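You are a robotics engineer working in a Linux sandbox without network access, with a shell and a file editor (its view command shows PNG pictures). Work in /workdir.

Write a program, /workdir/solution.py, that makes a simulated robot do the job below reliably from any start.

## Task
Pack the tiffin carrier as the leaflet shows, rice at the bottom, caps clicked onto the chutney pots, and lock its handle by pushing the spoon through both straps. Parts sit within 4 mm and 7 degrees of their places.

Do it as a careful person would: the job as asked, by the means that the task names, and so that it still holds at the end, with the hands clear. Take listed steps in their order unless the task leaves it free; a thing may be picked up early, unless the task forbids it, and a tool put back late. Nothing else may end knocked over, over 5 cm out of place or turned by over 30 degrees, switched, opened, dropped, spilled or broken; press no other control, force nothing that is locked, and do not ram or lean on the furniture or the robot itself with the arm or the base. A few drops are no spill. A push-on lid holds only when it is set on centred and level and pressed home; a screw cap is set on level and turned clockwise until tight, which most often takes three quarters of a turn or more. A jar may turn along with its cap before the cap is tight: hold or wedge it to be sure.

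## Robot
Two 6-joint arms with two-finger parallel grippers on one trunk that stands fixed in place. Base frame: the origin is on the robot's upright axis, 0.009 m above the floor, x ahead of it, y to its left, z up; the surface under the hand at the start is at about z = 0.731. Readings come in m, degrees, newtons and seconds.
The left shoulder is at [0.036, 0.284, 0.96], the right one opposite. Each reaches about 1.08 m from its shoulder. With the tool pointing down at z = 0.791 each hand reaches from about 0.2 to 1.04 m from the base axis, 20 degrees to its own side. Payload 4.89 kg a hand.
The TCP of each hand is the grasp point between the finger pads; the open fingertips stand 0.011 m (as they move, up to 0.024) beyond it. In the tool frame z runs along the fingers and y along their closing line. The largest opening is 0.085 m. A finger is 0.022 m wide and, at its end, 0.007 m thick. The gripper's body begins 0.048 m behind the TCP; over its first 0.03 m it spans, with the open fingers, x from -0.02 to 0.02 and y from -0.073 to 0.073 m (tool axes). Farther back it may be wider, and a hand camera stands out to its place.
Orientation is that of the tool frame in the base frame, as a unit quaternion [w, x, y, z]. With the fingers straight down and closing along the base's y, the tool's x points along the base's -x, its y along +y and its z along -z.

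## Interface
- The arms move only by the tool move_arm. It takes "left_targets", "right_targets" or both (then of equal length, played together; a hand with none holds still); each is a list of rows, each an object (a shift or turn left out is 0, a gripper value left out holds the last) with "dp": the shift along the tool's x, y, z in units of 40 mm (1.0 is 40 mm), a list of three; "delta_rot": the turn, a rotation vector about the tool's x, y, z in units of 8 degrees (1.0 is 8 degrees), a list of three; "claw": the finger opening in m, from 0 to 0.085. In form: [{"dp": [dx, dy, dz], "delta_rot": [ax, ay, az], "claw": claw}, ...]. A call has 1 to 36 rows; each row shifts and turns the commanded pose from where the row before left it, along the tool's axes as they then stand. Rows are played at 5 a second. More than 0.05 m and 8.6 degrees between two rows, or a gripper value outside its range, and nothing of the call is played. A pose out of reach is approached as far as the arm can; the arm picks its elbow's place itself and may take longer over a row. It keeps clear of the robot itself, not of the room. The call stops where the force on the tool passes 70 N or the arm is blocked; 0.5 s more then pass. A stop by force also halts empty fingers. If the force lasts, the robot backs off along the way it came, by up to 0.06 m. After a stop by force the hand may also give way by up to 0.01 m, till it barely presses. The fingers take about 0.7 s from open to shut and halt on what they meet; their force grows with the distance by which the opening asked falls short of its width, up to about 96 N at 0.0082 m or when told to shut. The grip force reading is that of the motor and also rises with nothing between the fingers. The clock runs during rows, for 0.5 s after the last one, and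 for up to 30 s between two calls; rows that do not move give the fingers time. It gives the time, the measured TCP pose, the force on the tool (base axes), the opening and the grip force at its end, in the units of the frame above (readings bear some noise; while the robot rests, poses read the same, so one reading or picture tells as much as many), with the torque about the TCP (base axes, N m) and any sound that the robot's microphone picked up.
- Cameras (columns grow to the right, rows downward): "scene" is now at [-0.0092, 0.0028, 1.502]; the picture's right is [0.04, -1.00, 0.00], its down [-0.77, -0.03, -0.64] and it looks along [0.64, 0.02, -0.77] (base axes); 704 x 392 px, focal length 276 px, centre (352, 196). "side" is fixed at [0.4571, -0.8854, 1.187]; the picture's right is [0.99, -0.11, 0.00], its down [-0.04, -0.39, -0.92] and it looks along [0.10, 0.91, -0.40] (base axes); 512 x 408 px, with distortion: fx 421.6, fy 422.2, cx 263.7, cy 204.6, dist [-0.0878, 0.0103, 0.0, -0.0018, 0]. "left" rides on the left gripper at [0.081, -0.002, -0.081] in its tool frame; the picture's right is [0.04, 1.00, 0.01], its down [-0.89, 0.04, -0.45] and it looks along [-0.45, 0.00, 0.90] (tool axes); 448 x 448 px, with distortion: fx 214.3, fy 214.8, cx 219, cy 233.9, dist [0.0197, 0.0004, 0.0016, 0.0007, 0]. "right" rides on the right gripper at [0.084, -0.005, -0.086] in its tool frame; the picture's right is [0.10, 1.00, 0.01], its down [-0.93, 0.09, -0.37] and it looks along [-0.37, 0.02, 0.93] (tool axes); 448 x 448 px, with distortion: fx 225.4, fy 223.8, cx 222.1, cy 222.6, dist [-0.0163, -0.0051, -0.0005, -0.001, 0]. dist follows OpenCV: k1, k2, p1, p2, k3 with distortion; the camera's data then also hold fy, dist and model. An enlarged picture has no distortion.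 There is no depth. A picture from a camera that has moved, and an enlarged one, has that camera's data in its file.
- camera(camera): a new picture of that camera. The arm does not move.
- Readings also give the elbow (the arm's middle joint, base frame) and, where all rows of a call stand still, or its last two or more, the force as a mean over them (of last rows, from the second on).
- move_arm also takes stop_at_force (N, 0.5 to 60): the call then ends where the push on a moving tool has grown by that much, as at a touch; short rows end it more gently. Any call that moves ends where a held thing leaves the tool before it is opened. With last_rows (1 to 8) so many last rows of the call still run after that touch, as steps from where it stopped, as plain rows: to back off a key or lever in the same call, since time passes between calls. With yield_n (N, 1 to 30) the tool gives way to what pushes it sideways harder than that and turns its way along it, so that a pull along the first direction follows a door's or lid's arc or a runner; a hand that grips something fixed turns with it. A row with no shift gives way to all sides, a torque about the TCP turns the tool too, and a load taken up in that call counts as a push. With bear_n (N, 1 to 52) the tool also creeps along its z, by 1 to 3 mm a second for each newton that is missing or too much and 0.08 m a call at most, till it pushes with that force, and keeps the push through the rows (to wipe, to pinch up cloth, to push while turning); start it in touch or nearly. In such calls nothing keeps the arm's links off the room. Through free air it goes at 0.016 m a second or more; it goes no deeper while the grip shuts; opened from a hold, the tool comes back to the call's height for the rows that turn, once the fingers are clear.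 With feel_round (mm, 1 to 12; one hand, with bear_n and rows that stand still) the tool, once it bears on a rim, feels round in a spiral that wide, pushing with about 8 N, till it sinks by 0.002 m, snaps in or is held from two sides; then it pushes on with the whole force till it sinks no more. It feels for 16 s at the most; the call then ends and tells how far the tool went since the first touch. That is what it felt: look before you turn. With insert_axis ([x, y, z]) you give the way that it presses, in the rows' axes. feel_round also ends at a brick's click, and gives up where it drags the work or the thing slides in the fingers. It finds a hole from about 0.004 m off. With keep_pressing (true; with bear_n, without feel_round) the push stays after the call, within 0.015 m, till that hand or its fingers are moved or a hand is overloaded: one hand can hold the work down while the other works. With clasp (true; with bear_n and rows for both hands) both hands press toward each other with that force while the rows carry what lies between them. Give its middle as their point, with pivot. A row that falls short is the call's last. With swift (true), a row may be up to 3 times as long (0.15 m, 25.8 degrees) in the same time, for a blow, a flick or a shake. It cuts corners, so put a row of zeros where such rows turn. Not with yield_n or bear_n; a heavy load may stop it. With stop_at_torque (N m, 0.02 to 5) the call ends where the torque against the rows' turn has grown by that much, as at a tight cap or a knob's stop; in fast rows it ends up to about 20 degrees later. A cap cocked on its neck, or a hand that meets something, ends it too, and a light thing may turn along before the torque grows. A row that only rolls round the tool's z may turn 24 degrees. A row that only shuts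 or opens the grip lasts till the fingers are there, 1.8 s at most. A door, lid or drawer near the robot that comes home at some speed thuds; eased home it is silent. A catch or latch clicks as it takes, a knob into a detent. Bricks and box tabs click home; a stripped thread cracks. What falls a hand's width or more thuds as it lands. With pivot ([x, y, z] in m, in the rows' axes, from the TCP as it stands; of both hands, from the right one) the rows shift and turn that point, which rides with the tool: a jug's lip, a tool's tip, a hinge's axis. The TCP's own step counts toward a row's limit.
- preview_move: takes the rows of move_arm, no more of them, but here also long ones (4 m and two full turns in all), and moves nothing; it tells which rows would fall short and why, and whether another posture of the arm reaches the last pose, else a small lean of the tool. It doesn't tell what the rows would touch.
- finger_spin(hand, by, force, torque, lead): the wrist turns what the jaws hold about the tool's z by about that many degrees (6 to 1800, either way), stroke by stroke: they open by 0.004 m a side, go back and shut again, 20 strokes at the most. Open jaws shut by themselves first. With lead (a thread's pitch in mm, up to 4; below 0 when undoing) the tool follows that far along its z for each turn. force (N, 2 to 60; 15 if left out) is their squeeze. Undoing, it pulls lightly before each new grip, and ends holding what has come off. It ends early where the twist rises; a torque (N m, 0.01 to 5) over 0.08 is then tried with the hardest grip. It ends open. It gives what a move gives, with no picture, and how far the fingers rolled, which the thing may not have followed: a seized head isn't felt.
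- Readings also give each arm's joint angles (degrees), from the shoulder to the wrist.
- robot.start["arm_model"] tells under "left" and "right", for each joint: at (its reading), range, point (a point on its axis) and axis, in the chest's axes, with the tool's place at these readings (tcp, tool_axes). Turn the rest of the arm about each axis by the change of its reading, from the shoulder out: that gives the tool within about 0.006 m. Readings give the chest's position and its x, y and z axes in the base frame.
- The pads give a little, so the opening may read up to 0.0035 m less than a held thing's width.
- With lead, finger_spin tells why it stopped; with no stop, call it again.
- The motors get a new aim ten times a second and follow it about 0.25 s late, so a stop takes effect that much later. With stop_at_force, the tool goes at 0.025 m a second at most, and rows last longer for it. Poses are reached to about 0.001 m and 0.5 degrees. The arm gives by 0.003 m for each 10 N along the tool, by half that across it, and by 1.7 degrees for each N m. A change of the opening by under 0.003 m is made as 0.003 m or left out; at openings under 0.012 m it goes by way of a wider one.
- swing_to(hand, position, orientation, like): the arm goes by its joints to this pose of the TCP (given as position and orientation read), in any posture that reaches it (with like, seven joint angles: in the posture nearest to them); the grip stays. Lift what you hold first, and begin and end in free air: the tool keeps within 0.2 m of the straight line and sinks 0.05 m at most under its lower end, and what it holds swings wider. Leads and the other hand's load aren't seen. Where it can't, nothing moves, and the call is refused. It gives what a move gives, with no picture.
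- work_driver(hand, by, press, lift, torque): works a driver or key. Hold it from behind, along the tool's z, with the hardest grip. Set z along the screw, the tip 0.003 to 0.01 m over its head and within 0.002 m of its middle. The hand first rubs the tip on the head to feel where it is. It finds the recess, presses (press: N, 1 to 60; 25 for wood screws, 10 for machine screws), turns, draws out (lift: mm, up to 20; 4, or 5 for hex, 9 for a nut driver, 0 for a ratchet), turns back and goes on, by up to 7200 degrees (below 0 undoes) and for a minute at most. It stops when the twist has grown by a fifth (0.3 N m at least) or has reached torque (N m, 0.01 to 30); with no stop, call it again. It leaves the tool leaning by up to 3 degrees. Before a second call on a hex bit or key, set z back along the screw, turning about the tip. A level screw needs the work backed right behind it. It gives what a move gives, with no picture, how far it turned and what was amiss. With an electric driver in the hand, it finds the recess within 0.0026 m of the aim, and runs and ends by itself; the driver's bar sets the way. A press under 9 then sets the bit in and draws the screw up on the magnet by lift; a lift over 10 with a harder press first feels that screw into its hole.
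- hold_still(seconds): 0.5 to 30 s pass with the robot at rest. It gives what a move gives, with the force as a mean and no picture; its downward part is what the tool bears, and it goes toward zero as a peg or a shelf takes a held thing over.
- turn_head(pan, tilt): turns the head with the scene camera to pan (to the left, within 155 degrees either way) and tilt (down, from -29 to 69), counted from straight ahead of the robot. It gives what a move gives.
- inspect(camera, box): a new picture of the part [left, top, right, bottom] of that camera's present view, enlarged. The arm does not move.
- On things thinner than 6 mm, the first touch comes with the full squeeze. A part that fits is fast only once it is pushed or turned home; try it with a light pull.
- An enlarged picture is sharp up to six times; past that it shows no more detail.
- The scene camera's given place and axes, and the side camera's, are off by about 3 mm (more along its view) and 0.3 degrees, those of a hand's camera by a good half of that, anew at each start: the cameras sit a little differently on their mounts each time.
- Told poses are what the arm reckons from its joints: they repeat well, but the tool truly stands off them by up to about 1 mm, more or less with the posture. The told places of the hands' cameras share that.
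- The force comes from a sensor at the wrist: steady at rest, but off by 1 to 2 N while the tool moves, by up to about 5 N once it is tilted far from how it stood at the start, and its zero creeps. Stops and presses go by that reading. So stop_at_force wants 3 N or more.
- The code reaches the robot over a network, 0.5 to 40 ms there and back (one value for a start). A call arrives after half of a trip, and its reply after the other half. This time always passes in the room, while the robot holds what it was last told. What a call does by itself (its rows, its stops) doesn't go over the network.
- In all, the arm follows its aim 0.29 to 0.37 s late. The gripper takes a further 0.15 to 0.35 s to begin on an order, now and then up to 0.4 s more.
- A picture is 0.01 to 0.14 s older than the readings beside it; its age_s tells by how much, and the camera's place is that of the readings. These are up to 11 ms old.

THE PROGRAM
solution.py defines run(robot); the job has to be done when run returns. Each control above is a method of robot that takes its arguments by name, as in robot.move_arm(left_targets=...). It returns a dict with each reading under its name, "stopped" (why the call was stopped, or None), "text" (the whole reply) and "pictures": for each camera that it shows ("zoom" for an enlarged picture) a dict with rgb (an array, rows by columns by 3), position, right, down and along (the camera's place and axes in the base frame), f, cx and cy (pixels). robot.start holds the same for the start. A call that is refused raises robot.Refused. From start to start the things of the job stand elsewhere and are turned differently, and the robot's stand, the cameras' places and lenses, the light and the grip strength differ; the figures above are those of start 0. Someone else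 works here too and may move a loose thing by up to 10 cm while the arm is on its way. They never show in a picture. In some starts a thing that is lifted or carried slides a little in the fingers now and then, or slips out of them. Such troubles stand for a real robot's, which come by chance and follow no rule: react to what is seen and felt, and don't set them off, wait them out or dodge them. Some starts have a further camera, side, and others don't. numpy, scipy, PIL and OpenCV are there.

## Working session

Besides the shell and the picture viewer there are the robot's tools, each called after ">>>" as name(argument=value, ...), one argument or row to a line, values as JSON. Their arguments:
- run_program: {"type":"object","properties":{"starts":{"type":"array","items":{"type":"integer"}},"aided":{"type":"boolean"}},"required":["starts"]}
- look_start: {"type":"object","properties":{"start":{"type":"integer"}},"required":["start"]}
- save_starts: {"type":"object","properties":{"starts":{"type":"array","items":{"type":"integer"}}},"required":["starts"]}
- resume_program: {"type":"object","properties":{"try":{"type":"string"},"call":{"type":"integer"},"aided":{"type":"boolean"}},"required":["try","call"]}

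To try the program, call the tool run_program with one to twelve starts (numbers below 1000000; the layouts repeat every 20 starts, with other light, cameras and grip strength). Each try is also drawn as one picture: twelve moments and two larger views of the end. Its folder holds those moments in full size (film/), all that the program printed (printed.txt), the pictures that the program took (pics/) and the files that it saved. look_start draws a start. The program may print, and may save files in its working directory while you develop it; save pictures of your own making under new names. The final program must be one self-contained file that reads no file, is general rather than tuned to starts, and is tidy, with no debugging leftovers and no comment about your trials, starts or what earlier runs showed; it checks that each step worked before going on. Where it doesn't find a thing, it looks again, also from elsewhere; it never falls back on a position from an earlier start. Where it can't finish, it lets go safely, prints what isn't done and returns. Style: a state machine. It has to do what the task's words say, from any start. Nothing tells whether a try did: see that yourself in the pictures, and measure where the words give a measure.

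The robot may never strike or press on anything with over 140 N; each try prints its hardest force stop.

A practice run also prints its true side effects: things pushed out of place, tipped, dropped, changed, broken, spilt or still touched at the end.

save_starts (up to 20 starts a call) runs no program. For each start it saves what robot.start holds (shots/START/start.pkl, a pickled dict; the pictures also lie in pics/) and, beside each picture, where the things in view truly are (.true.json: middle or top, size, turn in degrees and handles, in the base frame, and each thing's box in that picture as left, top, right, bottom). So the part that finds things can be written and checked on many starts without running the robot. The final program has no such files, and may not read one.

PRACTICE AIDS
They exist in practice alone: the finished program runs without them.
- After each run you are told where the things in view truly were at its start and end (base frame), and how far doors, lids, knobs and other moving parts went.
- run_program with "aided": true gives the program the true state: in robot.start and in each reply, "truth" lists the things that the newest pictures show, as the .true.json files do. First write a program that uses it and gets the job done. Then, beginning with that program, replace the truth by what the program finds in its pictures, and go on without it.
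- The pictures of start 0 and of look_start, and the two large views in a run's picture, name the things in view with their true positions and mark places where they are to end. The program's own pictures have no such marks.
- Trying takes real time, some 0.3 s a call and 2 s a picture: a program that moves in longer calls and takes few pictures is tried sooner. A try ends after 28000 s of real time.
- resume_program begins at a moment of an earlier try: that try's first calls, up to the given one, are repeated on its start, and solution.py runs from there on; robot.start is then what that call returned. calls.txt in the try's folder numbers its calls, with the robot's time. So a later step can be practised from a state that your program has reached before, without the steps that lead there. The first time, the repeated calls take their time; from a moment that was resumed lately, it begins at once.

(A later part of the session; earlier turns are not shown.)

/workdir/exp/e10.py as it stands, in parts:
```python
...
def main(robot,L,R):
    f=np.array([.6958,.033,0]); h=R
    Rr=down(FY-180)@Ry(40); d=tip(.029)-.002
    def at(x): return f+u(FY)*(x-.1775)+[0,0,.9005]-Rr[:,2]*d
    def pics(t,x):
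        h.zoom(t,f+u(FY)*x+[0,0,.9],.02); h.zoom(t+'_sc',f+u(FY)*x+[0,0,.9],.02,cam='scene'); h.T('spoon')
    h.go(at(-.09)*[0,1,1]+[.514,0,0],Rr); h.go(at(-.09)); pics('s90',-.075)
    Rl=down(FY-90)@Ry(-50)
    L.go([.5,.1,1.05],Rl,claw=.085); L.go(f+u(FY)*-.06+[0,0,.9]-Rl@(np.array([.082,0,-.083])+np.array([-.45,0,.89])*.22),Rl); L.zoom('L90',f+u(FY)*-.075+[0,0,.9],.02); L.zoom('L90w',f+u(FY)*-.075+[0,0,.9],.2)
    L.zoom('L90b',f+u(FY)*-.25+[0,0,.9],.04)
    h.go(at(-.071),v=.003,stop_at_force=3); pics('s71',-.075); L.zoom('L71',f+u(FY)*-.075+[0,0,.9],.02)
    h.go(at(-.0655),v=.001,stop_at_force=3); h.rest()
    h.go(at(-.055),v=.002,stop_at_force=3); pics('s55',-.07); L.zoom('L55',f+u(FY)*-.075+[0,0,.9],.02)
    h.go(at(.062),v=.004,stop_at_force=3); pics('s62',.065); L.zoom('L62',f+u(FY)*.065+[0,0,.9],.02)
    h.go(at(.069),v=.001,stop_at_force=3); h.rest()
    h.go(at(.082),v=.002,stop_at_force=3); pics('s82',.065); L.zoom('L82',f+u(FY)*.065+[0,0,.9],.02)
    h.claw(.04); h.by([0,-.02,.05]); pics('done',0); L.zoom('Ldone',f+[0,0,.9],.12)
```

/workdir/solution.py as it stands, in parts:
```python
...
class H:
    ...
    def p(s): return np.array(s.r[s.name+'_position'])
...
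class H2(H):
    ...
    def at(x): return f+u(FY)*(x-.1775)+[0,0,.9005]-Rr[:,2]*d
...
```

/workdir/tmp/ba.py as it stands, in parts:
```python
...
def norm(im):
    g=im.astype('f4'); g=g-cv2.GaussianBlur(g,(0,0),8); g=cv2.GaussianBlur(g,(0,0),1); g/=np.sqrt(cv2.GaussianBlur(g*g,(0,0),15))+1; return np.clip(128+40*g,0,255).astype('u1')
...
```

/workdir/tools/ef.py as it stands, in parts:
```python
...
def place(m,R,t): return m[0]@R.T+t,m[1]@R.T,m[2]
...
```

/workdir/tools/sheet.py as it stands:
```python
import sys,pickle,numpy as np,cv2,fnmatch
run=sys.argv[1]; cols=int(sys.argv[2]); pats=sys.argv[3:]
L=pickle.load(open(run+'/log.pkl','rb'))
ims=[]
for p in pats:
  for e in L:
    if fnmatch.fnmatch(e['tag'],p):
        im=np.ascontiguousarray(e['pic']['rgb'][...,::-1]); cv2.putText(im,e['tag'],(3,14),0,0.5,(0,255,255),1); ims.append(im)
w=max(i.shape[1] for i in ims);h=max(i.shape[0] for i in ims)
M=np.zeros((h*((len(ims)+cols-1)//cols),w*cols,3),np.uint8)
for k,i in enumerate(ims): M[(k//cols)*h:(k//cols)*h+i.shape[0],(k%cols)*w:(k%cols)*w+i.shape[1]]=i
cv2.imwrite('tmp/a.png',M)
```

>>> resume_program(
  try="runs/013_start0",
  call=455,
  aided=true,
)

```text
start 0: the program ran to its end; ended at 585 s after 43 calls; force stops 0; side effects: none; picture: runs/014_start0/film.png
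truly, at the start (base frame, m): lemon rice tin middle [0.543, 0.198, 0.765], turned 90.0 degrees; quartered tiffin tin middle [0.547, -0.185, 0.765], turned 28.0 degrees; green lined tiffin tin middle [0.72, 0.209, 0.765], turned 128.0 degrees; small idli middle [0.508, -0.338, 0.753], turned -135.0 degrees; small idli middle [0.495, 0.426, 0.742], turned -145.0 degrees; small idli middle [0.628, 0.367, 0.753], turned -174.0 degrees; small idli middle [0.798, 0.386, 0.742], turned 47.0 degrees; chutney pot middle [0.68, 0.393, 0.756], turned 78.0 degrees; laddu middle [0.62, 0.148, 0.758], turned 24.0 degrees; chutney pot middle [0.681, -0.281, 0.756], turned -163.0 degrees; laddu middle [0.646, -0.071, 0.758], turned -7.0 degrees; tiffin lid middle [0.711, -0.173, 0.751], turned -32.0 degrees; tiffin carrier handle middle [0.578, 0.012, 0.77], turned -68.0 degrees; long locking spoon middle [0.511, 0.021, 0.755], turned -88.0 degrees; blue pot cap middle [0.616, -0.292, 0.748], turned 21.0 degrees; blue pot cap middle [0.802, -0.325, 0.744], turned -16.0 degrees
truly, at the end (base frame, m): lemon rice tin middle [0.695, 0.033, 0.769], turned 92.0 degrees; quartered tiffin tin middle [0.696, 0.034, 0.812], turned 92.0 degrees; green lined tiffin tin middle [0.696, 0.036, 0.855], turned 92.0 degrees; small idli middle [0.723, 0.008, 0.804], turned 2.0 degrees; laddu middle [0.62, 0.148, 0.758], turned 24.0 degrees; laddu middle [0.646, -0.071, 0.758], turned -7.0 degrees; tiffin lid middle [0.697, 0.037, 0.883], turned -28.0 degrees; tiffin carrier handle middle [0.695, 0.033, 0.92], turned -87.0 degrees; long locking spoon middle [0.706, -0.151, 0.744], turned -87.0 degrees; blue pot cap middle [0.802, -0.325, 0.744], turned -16.0 degrees; tiffin carrier frame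 middle [0.695, 0.034, 0.829], turned -88.0 degrees; brown work board middle [0.63, 0.029, 0.743], turned -88.0 degrees; tiffin carrier leaflet middle [0.954, -0.006, 0.864], turned -88.0 degrees
0.5002, 0.0998, 1.0494] F=[0.1, -1.6, 2.5] T=[0.16, 0.29, 0.15] w=0.0847 g=0.0 
[570.8] l go  err [ 0.1  0.5 -0.9] 0.27 p=[0.6018, -0.0315, 0.9586] F=[-0.8, -1.6, 2.5] T=[0.14, 0.21, 0.14] w=0.0847 g=0.0 
[573.4] r go  err [ 0.5 -0.3  0.8] 0.25 p=[0.71, -0.2295, 0.918] F=[-2.1, -1.0, 0.4] T=[0.14, -0.28, -0.13] w=0.0281 g=96.0 
   TRUTH [([0.706, -0.136, 0.902], -87.0, 1, [0.899, 0.906])]
[575.0] r go  err [ 0.5 -4.3  0.8] 0.25 p=[0.7098, -0.228, 0.918] F=[-1.4, -1.3, 0.6] T=[0.1, -0.22, -0.06] w=0.0281 g=96.0 ["stopped in row 5 (right hand): the force on the tool changed by as much as was asked; the commanded pose now lies on the row's line, as far along as t"]
[576.2] r rest p=[0.7098, -0.228, 0.918] F=[-1.5, -0.9, 0.8] T=[0.09, -0.22, -0.06] w=0.0281 g=95.8 
[577.3] r go  err [  1.2 -14.6   0.7] 0.25 p=[0.7099, -0.2278, 0.9179] F=[-2.6, -1.1, -0.3] T=[0.22, -0.32, -0.16] w=0.0281 g=95.3 ["stopped in row 3 (right hand): the force on the tool changed by as much as was asked; the commanded pose now lies on the row's line, as far along as t"]
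   TRUTH [([0.706, -0.135, 0.902], -87.0, 1, [0.898, 0.906])]
[578.4] r go  err [   6.5 -131.5    0.7] 0.25 p=[0.7091, -0.2278, 0.9179] F=[-2.4, -0.9, 0.4] T=[0.14, -0.3, -0.14] w=0.0281 g=95.3 ["stopped in row 2 (right hand): the force on the tool changed by as much as was asked; the commanded pose now lies on the row's line, as far along as t"]
   TRUTH [([0.705, -0.134, 0.902], -87.0, 1, [0.898, 0.906])]
[579.8] r go  err [   6.9 -138.2    0.6] 0.25 p=[0.7091, -0.2276, 0.9178] F=[-2.1, -1.5, 0.6] T=[0.12, -0.25, -0.12] w=0.0281 g=95.6 ["stopped in row 4 (right hand): the force on the tool changed by as much as was asked; the commanded pose now lies on the row's line, as far along as t"]
[581.0] r rest p=[0.7091, -0.2276, 0.9177] F=[-2.3, -1.3, 0.4] T=[0.15, -0.28, -0.15] w=0.0281 g=95.9 
[582.1] r go  err [   7.7 -151.2    0.6] 0.25 p=[0.7092, -0.2276, 0.9178] F=[-1.4, -1.5, 0.4] T=[0.16, -0.2, -0.06] w=0.0281 g=96.0 ["stopped in row 3 (right hand): the force on the tool changed by as much as was asked; the commanded pose now lies on the row's line, as far along as t"]
   TRUTH [([0.705, -0.134, 0.902], -87.0, 1, [0.898, 0.906])]
[583.4] r claw 0.0400 p=[0.7092, -0.2276, 0.9178] F=[-1.4, -0.8, 0.6] T=[0.15, -0.2, -0.08] w=0.04 g=0.1 
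[584.8] r go  err [-0.2  0.1 -0.3] 0.25 p=[0.709, -0.2475, 0.9675] F=[-2.6, -0.7, 0.5] T=[0.14, -0.29, -0.2] w=0.04 g=0.2 
   TRUTH [([0.706, -0.151, 0.744], -87.0, 1, [0.739, 0.748])]
```

```bash
cd /workdir && python3 tools/sheet.py runs/014_start0 4 s90 s71 s55 L90w L90 L90b L71 L55
```

```text
(no output)
```

View /workdir/tmp/a.png

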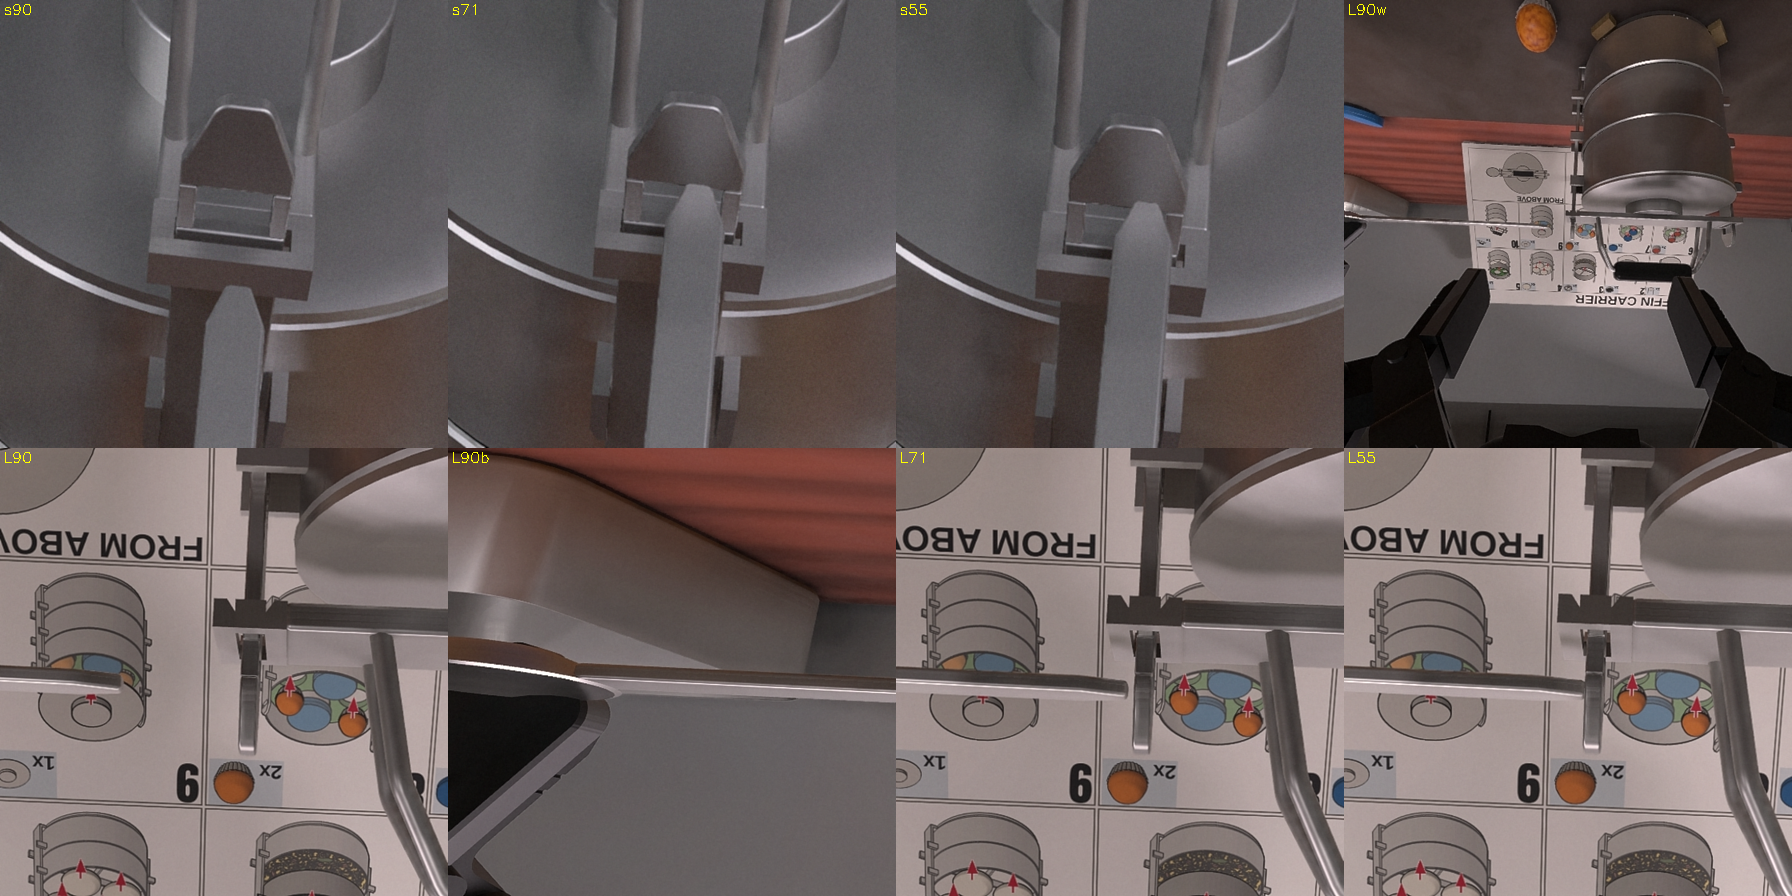

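```bash
cd /workdir && sed -i 's/f=np.array(\[.6958,.033,0\])/f=np.array([.695,.033,0])/; s/Rr=down(FY-180)@Ry(40)/Rr=down(FY-180)@Ry(39.4)/; s/\[0,0,.9005\]/[0,0,.8990]/' exp/e10.py && cat exp/lib0.py exp/lib1.py exp/clear.py exp/e10.py > solution.py
```

```text
(no output)
```

>>> resume_program(
  try="runs/013_start0",
  call=455,
  aided=true,
)

```text
start 0: the program ran to its end; ended at 596 s after 43 calls; force stops 0; side effects: none; picture: runs/015_start0/film.png
truly, at the start (base frame, m): lemon rice tin middle [0.543, 0.198, 0.765], turned 90.0 degrees; quartered tiffin tin middle [0.547, -0.185, 0.765], turned 28.0 degrees; green lined tiffin tin middle [0.72, 0.209, 0.765], turned 128.0 degrees; small idli middle [0.508, -0.338, 0.753], turned -135.0 degrees; small idli middle [0.495, 0.426, 0.742], turned -145.0 degrees; small idli middle [0.628, 0.367, 0.753], turned -174.0 degrees; small idli middle [0.798, 0.386, 0.742], turned 47.0 degrees; chutney pot middle [0.68, 0.393, 0.756], turned 78.0 degrees; laddu middle [0.62, 0.148, 0.758], turned 24.0 degrees; chutney pot middle [0.681, -0.281, 0.756], turned -163.0 degrees; laddu middle [0.646, -0.071, 0.758], turned -7.0 degrees; tiffin lid middle [0.711, -0.173, 0.751], turned -32.0 degrees; tiffin carrier handle middle [0.578, 0.012, 0.77], turned -68.0 degrees; long locking spoon middle [0.511, 0.021, 0.755], turned -88.0 degrees; blue pot cap middle [0.616, -0.292, 0.748], turned 21.0 degrees; blue pot cap middle [0.802, -0.325, 0.744], turned -16.0 degrees
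truly, at the end (base frame, m): lemon rice tin middle [0.696, 0.033, 0.769], turned 93.0 degrees; quartered tiffin tin middle [0.697, 0.034, 0.812], turned 93.0 degrees; green lined tiffin tin middle [0.697, 0.036, 0.855], turned 93.0 degrees; small idli middle [0.724, 0.008, 0.804], turned 3.0 degrees; laddu middle [0.62, 0.148, 0.758], turned 24.0 degrees; laddu middle [0.646, -0.071, 0.758], turned -7.0 degrees; tiffin lid middle [0.698, 0.036, 0.883], turned -28.0 degrees; tiffin carrier handle middle [0.696, 0.033, 0.92], turned -87.0 degrees; long locking spoon middle [0.697, 0.017, 0.898], turned -87.0 degrees; blue pot cap middle [0.802, -0.325, 0.744], turned -16.0 degrees; tiffin carrier frame middle [0.696, 0.033, 0.829], turned -87.0 degrees; brown work board middle [0.63, 0.029, 0.743], turned -88.0 degrees; tiffin carrier leaflet middle [0.954, -0.006, 0.864], turned -88.0 degrees
[564.2] r go  err [-0.4 -0.2 -0.2] 0.21 p=[0.5136, -0.2482, 0.9157] F=[-2.3, -0.6, 0.5] T=[0.07, -0.29, -0.15] w=0.0281 g=95.9 
[566.2] r go  err [-0.6  0.2  0.3] 0.21 p=[0.7091, -0.2478, 0.9162] F=[-2.5, -1.0, -0.3] T=[0.19, -0.32, -0.16] w=0.0281 g=96.5 
   TRUTH [([0.705, -0.155, 0.9], -87.0, 0, [0.896, 0.903])]
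[568.8] l go  err [ 0.2 -1.  -0.5] 0.19 p=[0.5002, 0.099, 1.0495] F=[0.1, -1.6, 2.3] T=[0.14, 0.27, 0.13] w=0.0847 g=0.0 
[570.8] l go  err [ 0.3  0.2 -1. ] 0.27 p=[0.6012, -0.0318, 0.9585] F=[-0.5, -1.5, 2.4] T=[0.13, 0.22, 0.14] w=0.0847 g=0.0 
[573.3] r go  err [-0.2 -0.1  0.3] 0.21 p=[0.7085, -0.2291, 0.9162] F=[-2.0, -0.8, 0.4] T=[0.11, -0.26, -0.14] w=0.0281 g=95.9 
   TRUTH [([0.704, -0.136, 0.9], -87.0, 0, [0.897, 0.903])]
[575.7] r go  err [ 0.2 -0.6  0.2] 0.21 p=[0.7086, -0.2241, 0.9161] F=[-2.1, -0.7, 0.5] T=[0.06, -0.28, -0.17] w=0.0281 g=95.9 
[576.9] r rest p=[0.7086, -0.2241, 0.9162] F=[-2.0, -0.9, 0.4] T=[0.1, -0.27, -0.17] w=0.0281 g=96.2 
[579.1] r go  err [-0.7  0.   0.5] 0.21 p=[0.7072, -0.213, 0.9164] F=[-2.1, -0.5, 1.0] T=[0.05, -0.27, -0.14] w=0.0281 g=96.2 
   TRUTH [([0.703, -0.12, 0.9], -87.0, 0, [0.897, 0.903])]
[586.3] r go  err [-0.2 -0.   0.1] 0.21 p=[0.7016, -0.0962, 0.916] F=[-2.2, -1.3, 0.3] T=[0.16, -0.28, -0.16] w=0.0281 g=96.0 
   TRUTH [([0.697, -0.003, 0.899], -87.0, 0, [0.896, 0.903])]
[589.0] r go  err [-0.1  0.4 -0.1] 0.21 p=[0.7013, -0.0888, 0.9158] F=[-1.2, -0.5, 0.0] T=[0.14, -0.14, -0.06] w=0.0281 g=95.2 
[590.3] r rest p=[0.7013, -0.0888, 0.9159] F=[-1.3, -0.8, 0.2] T=[0.15, -0.16, -0.08] w=0.0281 g=95.5 
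[592.7] r go  err [ 0.1  0.4 -0.3] 0.21 p=[0.7008, -0.0758, 0.9156] F=[-1.9, -2.0, -0.2] T=[0.32, -0.24, -0.12] w=0.0281 g=95.5 
   TRUTH [([0.697, 0.017, 0.899], -87.0, 0, [0.896, 0.902])]
[594.2] r claw 0.0400 p=[0.7008, -0.0759, 0.9156] F=[-2.1, -1.8, -0.1] T=[0.34, -0.28, -0.14] w=0.04 g=0.0 
[595.7] r go  err [-0.6 -0.3 -0.2] 0.21 p=[0.7001, -0.0965, 0.9657] F=[-1.7, 0.0, -0.1] T=[0.14, -0.21, -0.1] w=0.04 g=0.2 
   TRUTH [([0.697, 0.017, 0.898], -87.0, 0, [0.895, 0.9])]
```

```bash
cd /workdir && python3 tools/sheet.py runs/015_start0 5 s71 s55 s62 s82 done L71 L55 L62 L82 Ldone
```

```text
(no output)
```

View /workdir/tmp/a.png

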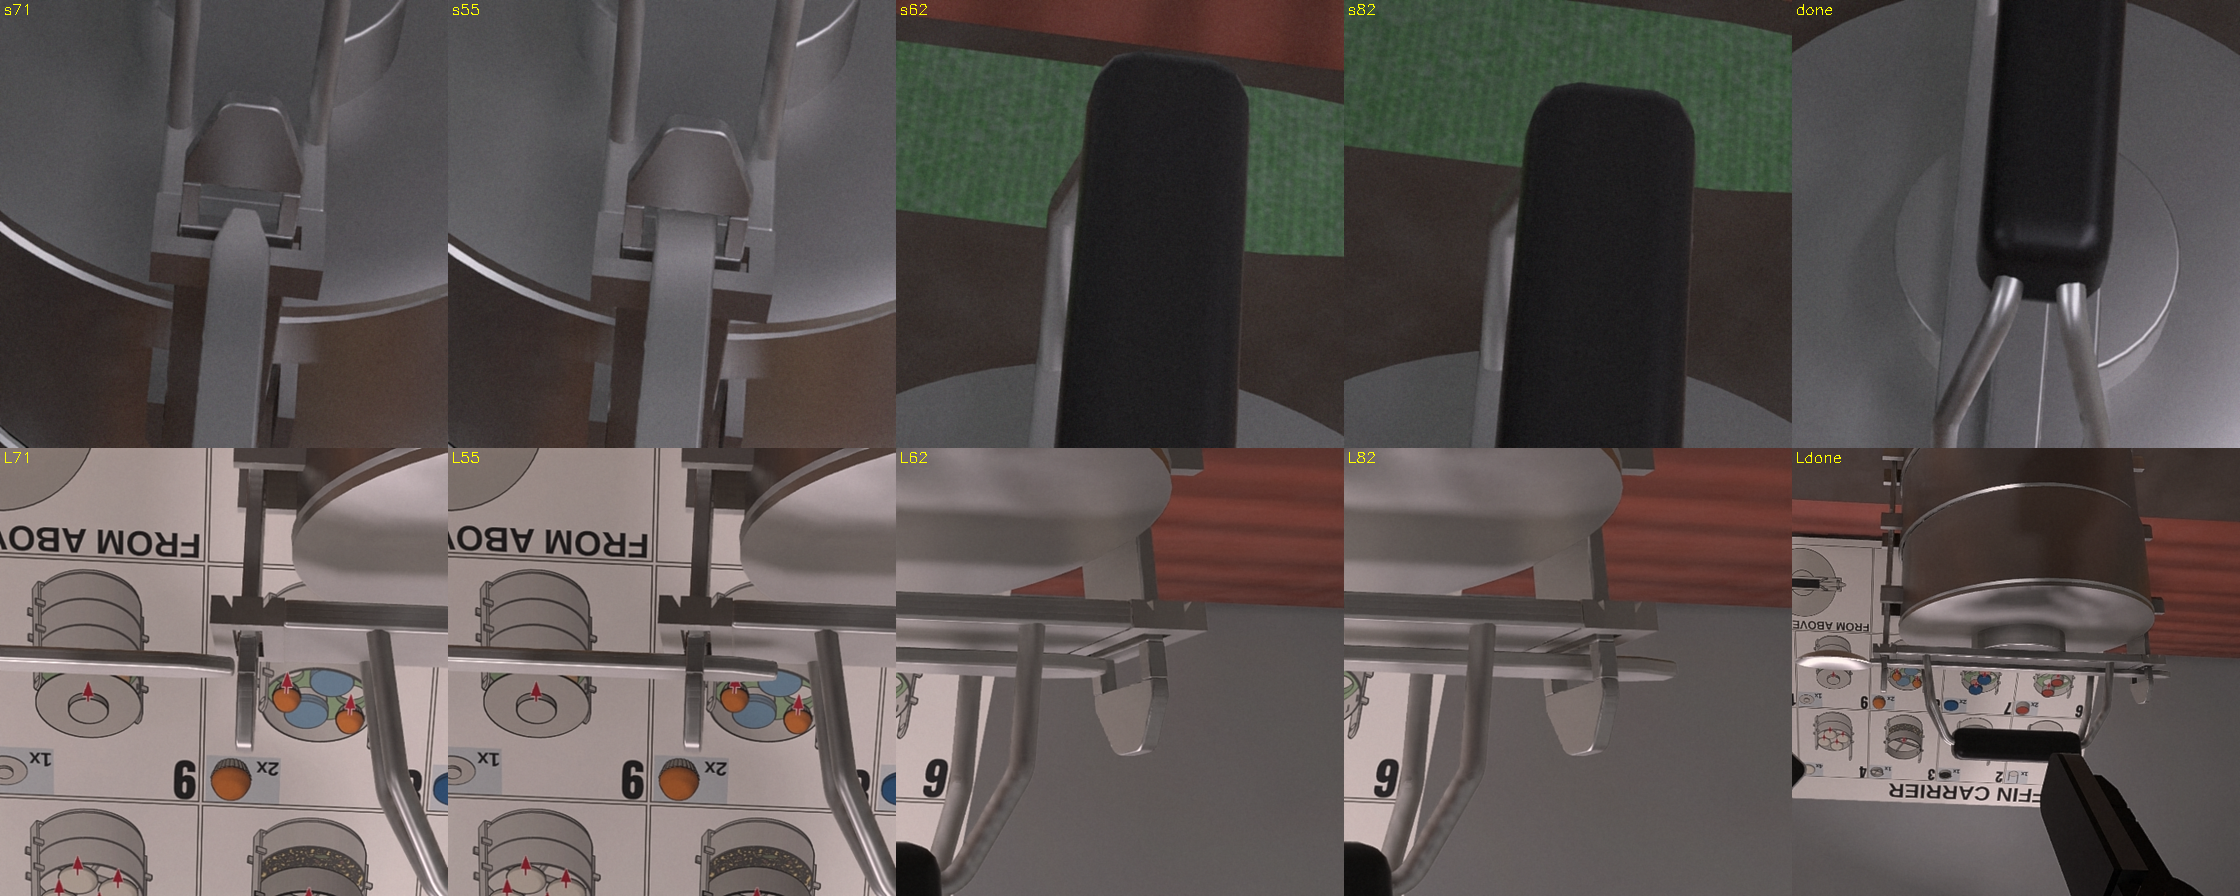

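```bash
cd /workdir
mkdir -p dev
cat > src/a_geometry.py <<'E'
"""Packs the tiffin carrier as its leaflet shows and locks the handle with the spoon.

Lengths are in millimetres and angles in degrees, in the robot's base frame. A part's own frame has its origin in
the middle of its foot, z up, and x along its straps, lugs or length. Sizes are nominal: the cameras measure the
one factor by which the set at hand differs from them.
"""
from dataclasses import dataclass, field
from enum import Enum, auto
from itertools import product

import cv2
import numpy as np
from scipy.spatial.transform import Rotation


class Trouble(Exception):
    """A step did not go as it should."""


# ---------------------------------------------------------------------------------------------------- geometry

UP = np.array([0.0, 0.0, 1.0])


class Pose:
    """A rigid placement. It is applied to another pose, or to points, with @."""

    def __init__(self, p=(0, 0, 0), axes=np.eye(3)):
        self.p = np.array(p, float)
        self.axes = np.array(axes, float)

    def __matmul__(self, other):
        if isinstance(other, Pose):
            return Pose(self.p + self.axes @ other.p, self.axes @ other.axes)
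        return np.asarray(other) @ self.axes.T + self.p

    def inverse(self):
        return Pose(-self.p @ self.axes, self.axes.T)

    def moved(self, step):
        return Pose(self.p + step, self.axes)

    def raised(self, height):
        return self.moved(UP * height)

    def levelled(self):
        return Pose(self.p, turn(z=self.yaw).axes)

    @property
    def yaw(self):
        """The turn about the upright that remains once the tilt is taken out."""
        a = self.axes
        return np.degrees(np.arctan2(a[1, 0] - a[0, 1], a[0, 0] + a[1, 1]))

    @property
    def tilt(self):
        return np.degrees(np.arccos(np.clip(self.axes[2, 2], -1, 1)))

    @property
    def rotation(self):
        return Rotation.from_matrix(self.axes).as_rotvec(degrees=True)


def shift(x=0.0, y=0.0, z=0.0):
    return Pose((x, y, z))


def turn(x=0.0, y=0.0, z=0.0):
    return Pose(axes=cv2.Rodrigues(np.radians([x, y, z]))[0])


def down(yaw=0.0, pitch=0.0):
    """The tool pointing down, turned about the upright and then leant about its closing line."""
    return turn(z=yaw) @ turn(y=180 + pitch)


def unit(vectors):
    return vectors / (np.linalg.norm(vectors, axis=-1, keepdims=True) + 1e-12)


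def wrap(angle, period=360):
    return (angle + period / 2) % period - period / 2


def apart(a, b):
    """The distance of two points as seen from above."""
    return np.linalg.norm((np.asarray(a) - b)[..., :2], axis=-1)


def circle(radius, z, count):
    angles = np.linspace(0, 2 * np.pi, count, endpoint=False)
    return np.c_[radius * np.cos(angles), radius * np.sin(angles), np.full(count, z)]


def lattice(xs, ys, zs):
    return np.stack(np.meshgrid(xs, ys, zs, indexing="ij"), -1).reshape(-1, 3).astype(float)
E
cat > src/b_gripper.py <<'E'


# ----------------------------------------------------------------------------------------------------- gripper

WIDE_OPEN = 85.0


def finger_reach(opening):
    """How far the fingertips stand beyond the TCP: they swing on links."""
    return np.sqrt(57.5 ** 2 - (opening / 2 - 5.7) ** 2) - 33


def gripper_boxes(opening):
    """The hand as boxes in the tool frame, indexed by box, axis and (low, high)."""
    y, z = opening / 2, finger_reach(opening)
    finger = [(-11, 11, y, y + 7.5, z - 38, z),
              (-7.5, 7.5, y + 7.5, y + 12, z - 38, z - 6),
              (-7.5, 7.5, y + 7.5, y + 14, z - 38, z - 9),
              (-13, 13, y + 1, y + 16, z - 60, z - 38),
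              (-7.5, 7.5, y + 14, y + 33, z - 60, z - 42),
              (-18, 18, 5, y + 12, -88, z - 60),
              (-6, 6, y + 12, y / 2 + 54, -58, z - 60),
              (-6, 6, 20, 71, -86, -55)]
    mirrored = [(x0, x1, -y1, -y0, z0, z1) for x0, x1, y0, y1, z0, z1 in finger]
    body = [(-13, 13, -43, 43, -110, -50), (-55, -30, -17, 17, -123, -81),
            (-38, 38, -22, 22, -240, -99), (-22, 22, -38, 38, -240, -99), (-31, 31, -31, 31, -240, -99)]
    camera = [(62, 104, -19, 19, -120, -79), (35, 75, -8, 8, -128, -101)]
    return np.array(finger + mirrored + body + camera, float).reshape(-1, 3, 2)


def clearance(points, tool, opening):
    """The least distance between the hand and the points, below zero where one lies inside it."""
    local = tool.inverse() @ points
    local = local[np.all(np.abs(local - (25, 0, -105)) < (100, 100, 150), axis=1)].astype(np.float32)
    if not len(local):
        return 20.0
    boxes = gripper_boxes(opening).astype(np.float32)
    gaps = np.maximum(boxes[:, :, 0] - local[:, None], local[:, None] - boxes[:, :, 1])
    return float((np.linalg.norm(np.maximum(gaps, 0), axis=2) + np.minimum(gaps.max(axis=2), 0)).min())


def lowest_point(tool, opening):
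    return tool.p[2] + (gripper_boxes(opening) * tool.axes[2][:, None]).min(axis=2).sum(axis=1).min()
E
cat > src/c_view.py <<'E'


# ---------------------------------------------------------------------------------------------------- pictures

def camera_pose(picture):
    axes = np.array([picture["right"], picture["down"], picture["along"]]).T
    return Pose(1000 * np.array(picture["position"]), Rotation.from_matrix(axes).as_matrix())


class View:
    """An undistorted picture, where it was taken from, and the hand that may hide some of it."""

    def __init__(self, picture, correction, tool=None, opening=None):
        self.rgb = picture["rgb"]
        self.tones = cv2.GaussianBlur(16 * np.sqrt(self.rgb.astype(np.float32) + 8), (0, 0), 0.8)
        self.pose = camera_pose(picture) @ correction
        self.focal = picture["f"]
        self.middle = np.array([picture["cx"], picture["cy"]]) - 0.5
        self.tool, self.opening = tool, opening

    def pixels(self, points):
        local = self.pose.inverse() @ points
        return self.focal * local[..., :2] / np.maximum(local[..., 2:], 1) + self.middle

    def sample(self, image, points):
        """The image's values at a two-dimensional array of points."""
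        where = self.pixels(points).astype(np.float32)
        return cv2.remap(image, where, None, cv2.INTER_LINEAR, borderMode=cv2.BORDER_REPLICATE)

    def pixel_size(self, point):
        return max((self.pose.inverse() @ point)[2], 30) / self.focal

    def shows(self, points):
        """Which points lie in the picture and not behind the fingers."""
        where = self.pixels(points)
        inside = np.all((where > 3) & (where < np.array(self.rgb.shape[1::-1]) - 4), axis=-1)
        if self.tool is None:
            return inside
        hidden = np.zeros(self.rgb.shape[:2], np.uint8)
        for box in gripper_boxes(self.opening)[:17]:
            corners = self.pixels(self.tool @ lattice(*(box + (-1, 1))))
            cv2.fillConvexPoly(hidden, cv2.convexHull(np.clip(corners, -3e4, 3e4).astype(np.int32)), 1)
        where = (where * inside[..., None]).astype(int)
        return inside & (hidden[where[..., 1], where[..., 0]] == 0)


class Camera:
    """Takes enlarged pictures of a place. It rides on a hand or stands still."""

    def __init__(self, robot, name, carrier=Pose()):
        self.robot, self.name = robot, name
        self.lens = robot.camera(camera=name)["pictures"][name]
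        self.mount = carrier.inverse() @ camera_pose(self.lens)
        self.correction = Pose()

    def view(self, point, radius, tool=None, opening=None):
        x, y, depth = ((tool or Pose()) @ self.mount @ self.correction).inverse() @ point
        size = np.array(self.lens["rgb"].shape[1::-1])
        half = size * np.clip(self.lens["f"] * radius / depth / size.min(), 1 / 12, 1 / 2)
        middle = self.lens["f"] * np.array([x, y]) / depth + (self.lens["cx"], self.lens["cy"])
        middle = np.clip(middle, half, size - half)
        box = [int(round(edge)) for edge in np.r_[middle - half, middle + half]]
        return View(self.robot.inspect(camera=self.name, box=box)["pictures"]["zoom"], self.correction, tool, opening)
E
cat > src/g_arm.py <<'E'


# -------------------------------------------------------------------------------------------------------- arms

class Arm:
    """One arm with its gripper and camera."""

    ROW_SHIFT, ROW_TURN, ROWS_A_SECOND, ROWS_A_CALL = 40.0, 8.0, 5, 36

    def __init__(self, robot, name):
        self.robot, self.name = robot, name
        self.side = 1 if name == "left" else -1
        self.reading = robot.start
        self.goal = self.pose
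        self.row_axes = self.pose.axes
        self.camera = Camera(robot, name, self.pose)

        model = robot.start["arm_model"][name]
        joints, axes = 1000 * np.array(model["point"]), np.array(model["axis"])
        self.shoulder = joints[0] + 1000 * np.array(robot.start["chest position"])
        self.span = sum(np.linalg.norm(np.cross(joints[b] - joints[a], axes[1])) for a, b in ((1, 3), (3, 4)))
        self.wrist_aside = (joints[5] - joints[0]) @ axes[1]
        self.wrist_link = abs((joints[6] - joints[5]) @ axes[5])
        self.hand_length = abs((1000 * np.array(model["tcp"]) - joints[5]) @ axes[6])
        self.parking = down().moved(self.shoulder + (340, 0, 140))

    @property
    def pose(self):
        w, x, y, z = self.reading[self.name + "_orientation"]
        return Pose(1000 * np.array(self.reading[self.name + "_position"]), Rotation.from_quat([x, y, z, w]).as_matrix())

    @property
    def opening(self):
        return min(1000 * self.reading[self.name + "_gripper_width"], WIDE_OPEN)

    @property
    def squeeze(self):
        return self.reading[self.name + "_grip_force"]

    @property
    def force(self):
        return np.array(self.reading[self.name + "_force"])

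    def posture(self, tool):
        """The stretch that the arm has left at a pose, its heading, and the tool's turn against that."""
        wrist = tool.p - self.hand_length * tool.axes[:, 2] - self.shoulder
        heading = np.arctan2(wrist[1], wrist[0]) - np.arcsin(np.clip(self.wrist_aside / np.hypot(*wrist[:2]), -1, 1))
        ahead = np.array([np.cos(heading), np.sin(heading), 0])
        joint = wrist - self.wrist_link * unit(np.cross(tool.axes[:, 2], np.cross(UP, ahead)))
        spare = min(self.span - np.hypot(joint @ ahead, joint[2]), joint @ ahead - 150)
        return spare, np.degrees(heading), wrap((tool @ turn(y=180)).yaw - np.degrees(heading))

    def reaches(self, *tools):
        return all(spare > 12 and abs(twist) < 155 for spare, _, twist in map(self.posture, tools))

    def steps(self, start, end, speed):
        """Poses along a straight line, one a row, turning the way round that the wrist allows."""
        yaws = [sum(self.posture(pose)[1:]) for pose in (start, end)]
        leans = [(pose @ down(yaw).inverse()).rotation for pose, yaw in zip((start, end), yaws)]
        swing = abs(yaws[1] - yaws[0]) + np.linalg.norm(leans[1] - leans[0])
        count = int(max(np.linalg.norm(end.p - start.p) * self.ROWS_A_SECOND / speed, swing / self.ROW_TURN)) + 1
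        line = np.linspace(np.r_[start.p, leans[0], yaws[0]], np.r_[end.p, leans[1], yaws[1]], count + 1)
        return [(turn(*at[3:6]) @ down(at[6])).moved(at[:3]) for at in line[1:]]

    def play(self, rows, **options):
        """Plays rows and tells whether they ran to their end."""
        self.reading = self.robot.move_arm(**{self.name + "_targets": rows}, **options)
        return not self.reading["stopped"] and "out of reach" not in self.reading["text"]

    def try_move(self, *poses, speed=200.0, opening=None, rest=1, **options):
        """Moves through the poses and tells whether the hand got there."""
        path = [self.goal]
        for pose in poses:
            path += self.steps(path[-1], pose, speed)
        path += path[-1:] * rest
        for first in range(0, len(path) - 1, self.ROWS_A_CALL):
            piece, rows, turned = path[first:first + self.ROWS_A_CALL + 1], [], 0.0
            for before, after in zip(piece, piece[1:]):
                step = before.inverse() @ after
                rows.append({"dp": ((after.p - before.p) @ self.row_axes / self.ROW_SHIFT).tolist(),
                             "delta_rot": (step.rotation / self.ROW_TURN).tolist()})
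                if opening is not None:
                    rows[-1]["claw"] = float(np.clip(opening, 0, WIDE_OPEN)) / 1000
                self.row_axes = self.row_axes @ step.axes
                turned += np.linalg.norm(step.rotation)
            self.goal = piece[-1]
            if not self.play(rows, **options):
                if turned > 0.01 or np.linalg.norm(Pose(axes=self.row_axes.T @ self.pose.axes).rotation) > 1.5:
                    self.goal, self.row_axes = self.pose, self.pose.axes
                self.goal = Pose(self.pose.p, self.goal.axes)
                return False
        return True

    def move(self, *poses, **options):
        if not self.try_move(*poses, **options):
            raise Trouble(f"the {self.name} arm did not get where it was sent")

    def settle(self, pose, **options):
        """Goes to a pose close by, making up for what the arm stands off its goal."""
        self.goal = self.pose
        self.move(pose, speed=60, rest=2, **options)

    def claw(self, opening):
        self.play([{"claw": float(np.clip(opening, 0, WIDE_OPEN)) / 1000}])

    def view(self, point, radius):
        return self.camera.view(point, radius, self.pose, self.opening)

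    def viewpoints(self, point, direction, distance):
        """Poses within reach that show a point, clear of the fingers, from a direction; the nearest first."""
        sight = turn(y=-8)
        lean = turn(*np.degrees(np.arccos(direction[2])) * unit(np.cross(UP, direction)))
        poses = [(lean @ down(yaw) @ sight.inverse()).moved(point + distance * direction) @ Pose(-self.camera.mount.p)
                 for yaw in range(-135, 136, 45)]
        twist = self.posture(self.goal)[2]
        return sorted(filter(self.reaches, poses), key=lambda pose: abs(self.posture(pose)[2] - 0.7 * twist))
E
cat > dev/log.py <<'E'


# ---- development wrapper (never part of the final file)
import pickle, time, traceback
LOG = []


class Tap:
    def __init__(self, robot):
        self._robot, self.start, self.Refused = robot, robot.start, robot.Refused
        LOG.append(("start", {}, robot.start))

    def __getattr__(self, name):
        def call(**kw):
            try:
                reply = getattr(self._robot, name)(**kw)
            except self.Refused as e:
                LOG.append((name, kw, ("refused", str(e))))
                raise
            LOG.append((name, kw, reply))
            return reply
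        return call


_run = run


def run(robot):
    t0 = time.time()
    try:
        _run(Tap(robot))
    finally:
        pickle.dump(LOG, open("log.pkl", "wb"))
        print("real %.0f s, cpu %.0f s" % (time.time() - t0, time.process_time()))
E
cat > dev/collect.py <<'E'


def run(robot):
    arms = {n: Arm(robot, n) for n in ("left", "right")}
    scene = Camera(robot, "scene")
    data = []
    truth = {}
    def keep(tag, v, **kw):
        r = LOG[-1][2]
        for t in r.get("truth", []): truth[(t["name"], tuple(np.round(t["centre"], 2)))] = t
        data.append(dict(tag=tag, pic=r["pictures"]["zoom"], cam=LOG[-1][1]["camera"], tool=v.tool and (v.tool.p, v.tool.axes), opening=v.opening, truth=r.get("truth"), **kw))
    try:
        for a in arms.values(): a.move(a.parking)
        for x, y in product((470, 780), (-370, 0, 370)):
            keep("scene", scene.view((x, y, 750), 180))
        things = [t for t in robot.camera(camera="scene")["truth"] if t["size"][0] < .25]
        sp = [t for t in things if "spoon" in t["name"]][0]
        if not any("frame" in t["name"] for t in things):
            things.append(dict(name="frame", centre=np.array(sp["centre"]) + turn(z=sp["yaw"] + 90) @ (.185, 0, .03), size=[.2, .2, .17]))
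        for a in arms.values():
            def look(tag, c, rad, d, dist, yaw=None, **kw):
                ps = a.viewpoints(c, unit(np.array(d, float)), dist)
                if yaw is not None: ps.sort(key=lambda p: abs(wrap((p @ turn(y=180)).yaw - yaw)))
                if not ps: print("no view", tag); return
                if not a.try_move(ps[0], rest=2): print(a.reading["text"][-300:])
                keep(tag, a.view(c, rad), err=a.pose.p - ps[0].p, **kw)
            tins = [t for t in things if t["name"].endswith(" tin")]
            t = min(tins, key=lambda t: apart(1000 * np.array(t["centre"]), a.shoulder)); c = 1000 * np.array(t["centre"]) + (0, 0, 24)
            for d, dist, yaw in [((0, 0, 1), 270, 0), ((-.5, 0, 1), 290, 0), ((0, -.5, 1), 300, -90), ((.35, 0, 1), 290, -45), ((0, .5, 1), 300, 0), ((-.2, 0, 1), 280, 90), ((0, 0, 1), 430, 45)]:
                look("cal", c, 90, d, dist, yaw, thing=t)
            for t in sorted(things, key=lambda t: t["centre"][1]):
                c = 1000 * np.array(t["centre"])
                if (c[1] - 1000 * sp["centre"][1]) * a.side < -35: continue
                to = unit((a.shoulder - c) * (1, 1, 0)); across = np.cross(UP, to)
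                k = 0.15 + max(0, apart(c, a.shoulder) - 720) / 500
                for s in (-1, 1):
                    look(t["name"], c, t["size"][0] * 500 + 22, UP + k * to + s * .22 * across, 310, thing=t)
            for x in (500, 750):
                look("sweep", np.array([x, 300 * a.side, 750]), 300, (-.1, 0, 1), 400)
            a.move(a.parking)
    finally:
        pickle.dump((data, list(truth.values())), open("data.pkl", "wb")); LOG.clear()
E
cat src/a_geometry.py src/b_gripper.py src/c_view.py src/g_arm.py dev/collect.py dev/log.py > solution.py; python3 -c "import solution"; df -h /workdir | tail -1
```

```text
/dev/vda        252G  1.8G   80G   3% /
```

>>> run_program(
  starts=[1,3],
  aided=true,
)

```text
start 1: the program ran to its end; ended at 173 s after 130 calls; force stops 0; side effects: none; picture: runs/016_start1/film.png
truly, at the start (base frame, m): lemon rice tin middle [0.649, 0.208, 0.783], turned -71.0 degrees; quartered tiffin tin middle [0.457, 0.22, 0.783], turned -168.0 degrees; green lined tiffin tin middle [0.485, -0.179, 0.783], turned 122.0 degrees; small idli middle [0.61, -0.339, 0.77], turned -23.0 degrees; small idli middle [0.507, 0.431, 0.758], turned -25.0 degrees; small idli middle [0.424, 0.428, 0.758], turned 84.0 degrees; small idli middle [0.656, 0.356, 0.77], turned -153.0 degrees; chutney pot middle [0.426, -0.288, 0.773], turned 44.0 degrees; laddu middle [0.459, 0.322, 0.775], turned 148.0 degrees; chutney pot middle [0.406, 0.328, 0.773], turned -51.0 degrees; laddu middle [0.55, -0.11, 0.775], turned 137.0 degrees; tiffin lid middle [0.648, -0.151, 0.768], turned -67.0 degrees; tiffin carrier handle middle [0.503, 0.027, 0.787], turned 101.0 degrees; long locking spoon middle [0.434, 0.004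, 0.772], turned -87.0 degrees; blue pot cap middle [0.526, -0.343, 0.764], turned 69.0 degrees; blue pot cap middle [0.761, -0.3, 0.759], turned 166.0 degrees
truly, at the end (base frame, m): lemon rice tin middle [0.649, 0.208, 0.783], turned -71.0 degrees; quartered tiffin tin middle [0.457, 0.22, 0.783], turned -168.0 degrees; green lined tiffin tin middle [0.485, -0.179, 0.783], turned 122.0 degrees; small idli middle [0.61, -0.339, 0.77], turned -23.0 degrees; small idli middle [0.507, 0.431, 0.758], turned -25.0 degrees; small idli middle [0.424, 0.428, 0.758], turned 84.0 degrees; small idli middle [0.656, 0.356, 0.77], turned -153.0 degrees; chutney pot middle [0.426, -0.288, 0.773], turned 44.0 degrees; laddu middle [0.459, 0.322, 0.775], turned 148.0 degrees; chutney pot middle [0.406, 0.328, 0.773], turned -51.0 degrees; laddu middle [0.55, -0.11, 0.775], turned 137.0 degrees; tiffin lid middle [0.648, -0.151, 0.768], turned -67.0 degrees; tiffin carrier handle middle [0.503, 0.027, 0.787], turned 101.0 degrees; long locking spoon middle [0.434, 0.004, 0.772], turned -87.0 degrees; blue pot cap middle [0.526, -0.343, 0.764], turned 69.0 degrees; blue pot cap middle [0.761, -0.3, 0.759], turned 166.0 degrees
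mething, up to 46 N
chest position: [-0.0, 0.0, 0.96]
chest axes: [[1.0, 0.0001, 0.0], [-0.0001, 1.0, 0.0002], [0.0, -0.0002, 1.0]]
head pan, tilt: [0.9, 51.7]
stops so far: 1
stopped in row 9 (left hand): the arm was blocked (forearm on something outside); the commanded pose is now the measured one
leant on something, up to 45 N
chest position: [-0.0, 0.0001, 0.96]
chest axes: [[1.0, 0.0, 0.0], [0.0, 1.0, 0.0], [0.0, 0.0, 1.0]]
head pan, tilt: [0.9, 51.7]
stops so far: 2
stopped in row 9 (left hand): the arm was blocked (forearm on something outside); the commanded pose is now the measured one
real 109 s, cpu 2 s

start 3: the program ran to its end; ended at 184 s after 134 calls; force stops 0; side effects: pressed on wallx+ with the arm or base; picture: runs/016_start3/film.png
truly, at the start (base frame, m): lemon rice tin middle [0.48, 0.201, 0.774], turned -151.0 degrees; quartered tiffin tin middle [0.641, 0.242, 0.774], turned -109.0 degrees; green lined tiffin tin middle [0.511, -0.198, 0.774], turned 35.0 degrees; small idli middle [0.659, -0.3, 0.761], turned 7.0 degrees; small idli middle [0.467, 0.422, 0.749], turned 99.0 degrees; small idli middle [0.584, 0.422, 0.754], turned 77.0 degrees; small idli middle [0.727, 0.39, 0.749], turned 34.0 degrees; chutney pot middle [0.461, -0.324, 0.764], turned 85.0 degrees; laddu middle [0.56, 0.111, 0.766], turned 169.0 degrees; chutney pot middle [0.406, 0.358, 0.764], turned 147.0 degrees; laddu middle [0.397, 0.034, 0.755], turned -111.0 degrees; tiffin lid middle [0.673, -0.174, 0.759], turned 82.0 degrees; tiffin carrier handle middle [0.508, 0.005, 0.778], turned -89.0 degrees; long locking spoon middle [0.462, 0.012, 0.763], turned -87.0 degrees; blue pot cap middle [0.574, -0.293, 0.756], turned 33.0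 degrees; blue pot cap middle [0.797, -0.379, 0.744], turned -91.0 degrees
truly, at the end (base frame, m): lemon rice tin middle [0.48, 0.201, 0.774], turned -151.0 degrees; quartered tiffin tin middle [0.641, 0.242, 0.774], turned -109.0 degrees; green lined tiffin tin middle [0.511, -0.198, 0.774], turned 35.0 degrees; small idli middle [0.659, -0.3, 0.761], turned 7.0 degrees; small idli middle [0.467, 0.422, 0.749], turned 99.0 degrees; small idli middle [0.584, 0.422, 0.754], turned 77.0 degrees; small idli middle [0.727, 0.39, 0.749], turned 34.0 degrees; chutney pot middle [0.461, -0.324, 0.764], turned 85.0 degrees; laddu middle [0.56, 0.111, 0.766], turned 169.0 degrees; chutney pot middle [0.406, 0.358, 0.764], turned 147.0 degrees; laddu middle [0.397, 0.034, 0.755], turned -111.0 degrees; tiffin lid middle [0.673, -0.174, 0.759], turned 82.0 degrees; tiffin carrier handle middle [0.508, 0.005, 0.778], turned -89.0 degrees; long locking spoon middle [0.462, 0.012, 0.763], turned -87.0 degrees; blue pot cap middle [0.574, -0.293, 0.756], turned 33.0 degrees; blue pot cap middle [0.797, -0.379, 0.744], turned -91.0 degrees
nt on something, up to 48 N
chest position: [-0.0, 0.0002, 0.9601]
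chest axes: [[1.0, 0.0, 0.0], [0.0, 1.0, 0.0], [0.0, 0.0, 1.0]]
head pan, tilt: [2.5, 52.0]
stops so far: 1
stopped in row 12 (left hand): the arm was blocked (forearm on something outside); the commanded pose is now the measured one
.0]
the left forearm leant on something, up to 43 N
chest position: [-0.0, 0.0002, 0.9601]
chest axes: [[1.0, 0.0001, 0.0], [-0.0001, 1.0, 0.0], [0.0, 0.0, 1.0]]
head pan, tilt: [2.5, 52.0]
stops so far: 2
stopped in row 10 (left hand): the arm was blocked; the commanded pose is now the measured one
earm leant on something, up to 28 N
chest position: [0.0001, -0.0001, 0.9601]
chest axes: [[1.0, 0.0001, -0.0002], [-0.0001, 1.0, 0.0004], [0.0002, -0.0004, 1.0]]
head pan, tilt: [2.5, 52.0]
stops so far: 3
stopped in row 9 (left hand): the arm was blocked; the commanded pose is now the measured one
st axes: [[1.0, 0.0001, -0.0001], [-0.0001, 1.0, -0.0002], [0.0001, 0.0002, 1.0]]
head pan, tilt: [2.5, 52.0]
hardest press of base, trunk or arm so far: 167 N
stops so far: 4
stopped in row 9 (left hand): the arm was blocked (forearm on something outside); the commanded pose is now the measured one
real 111 s, cpu 2 s
```

```bash
cd /workdir; du -sh runs/* | tail -3
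```

```text
26M	runs/015_start0
63M	runs/016_start1
65M	runs/016_start3
```

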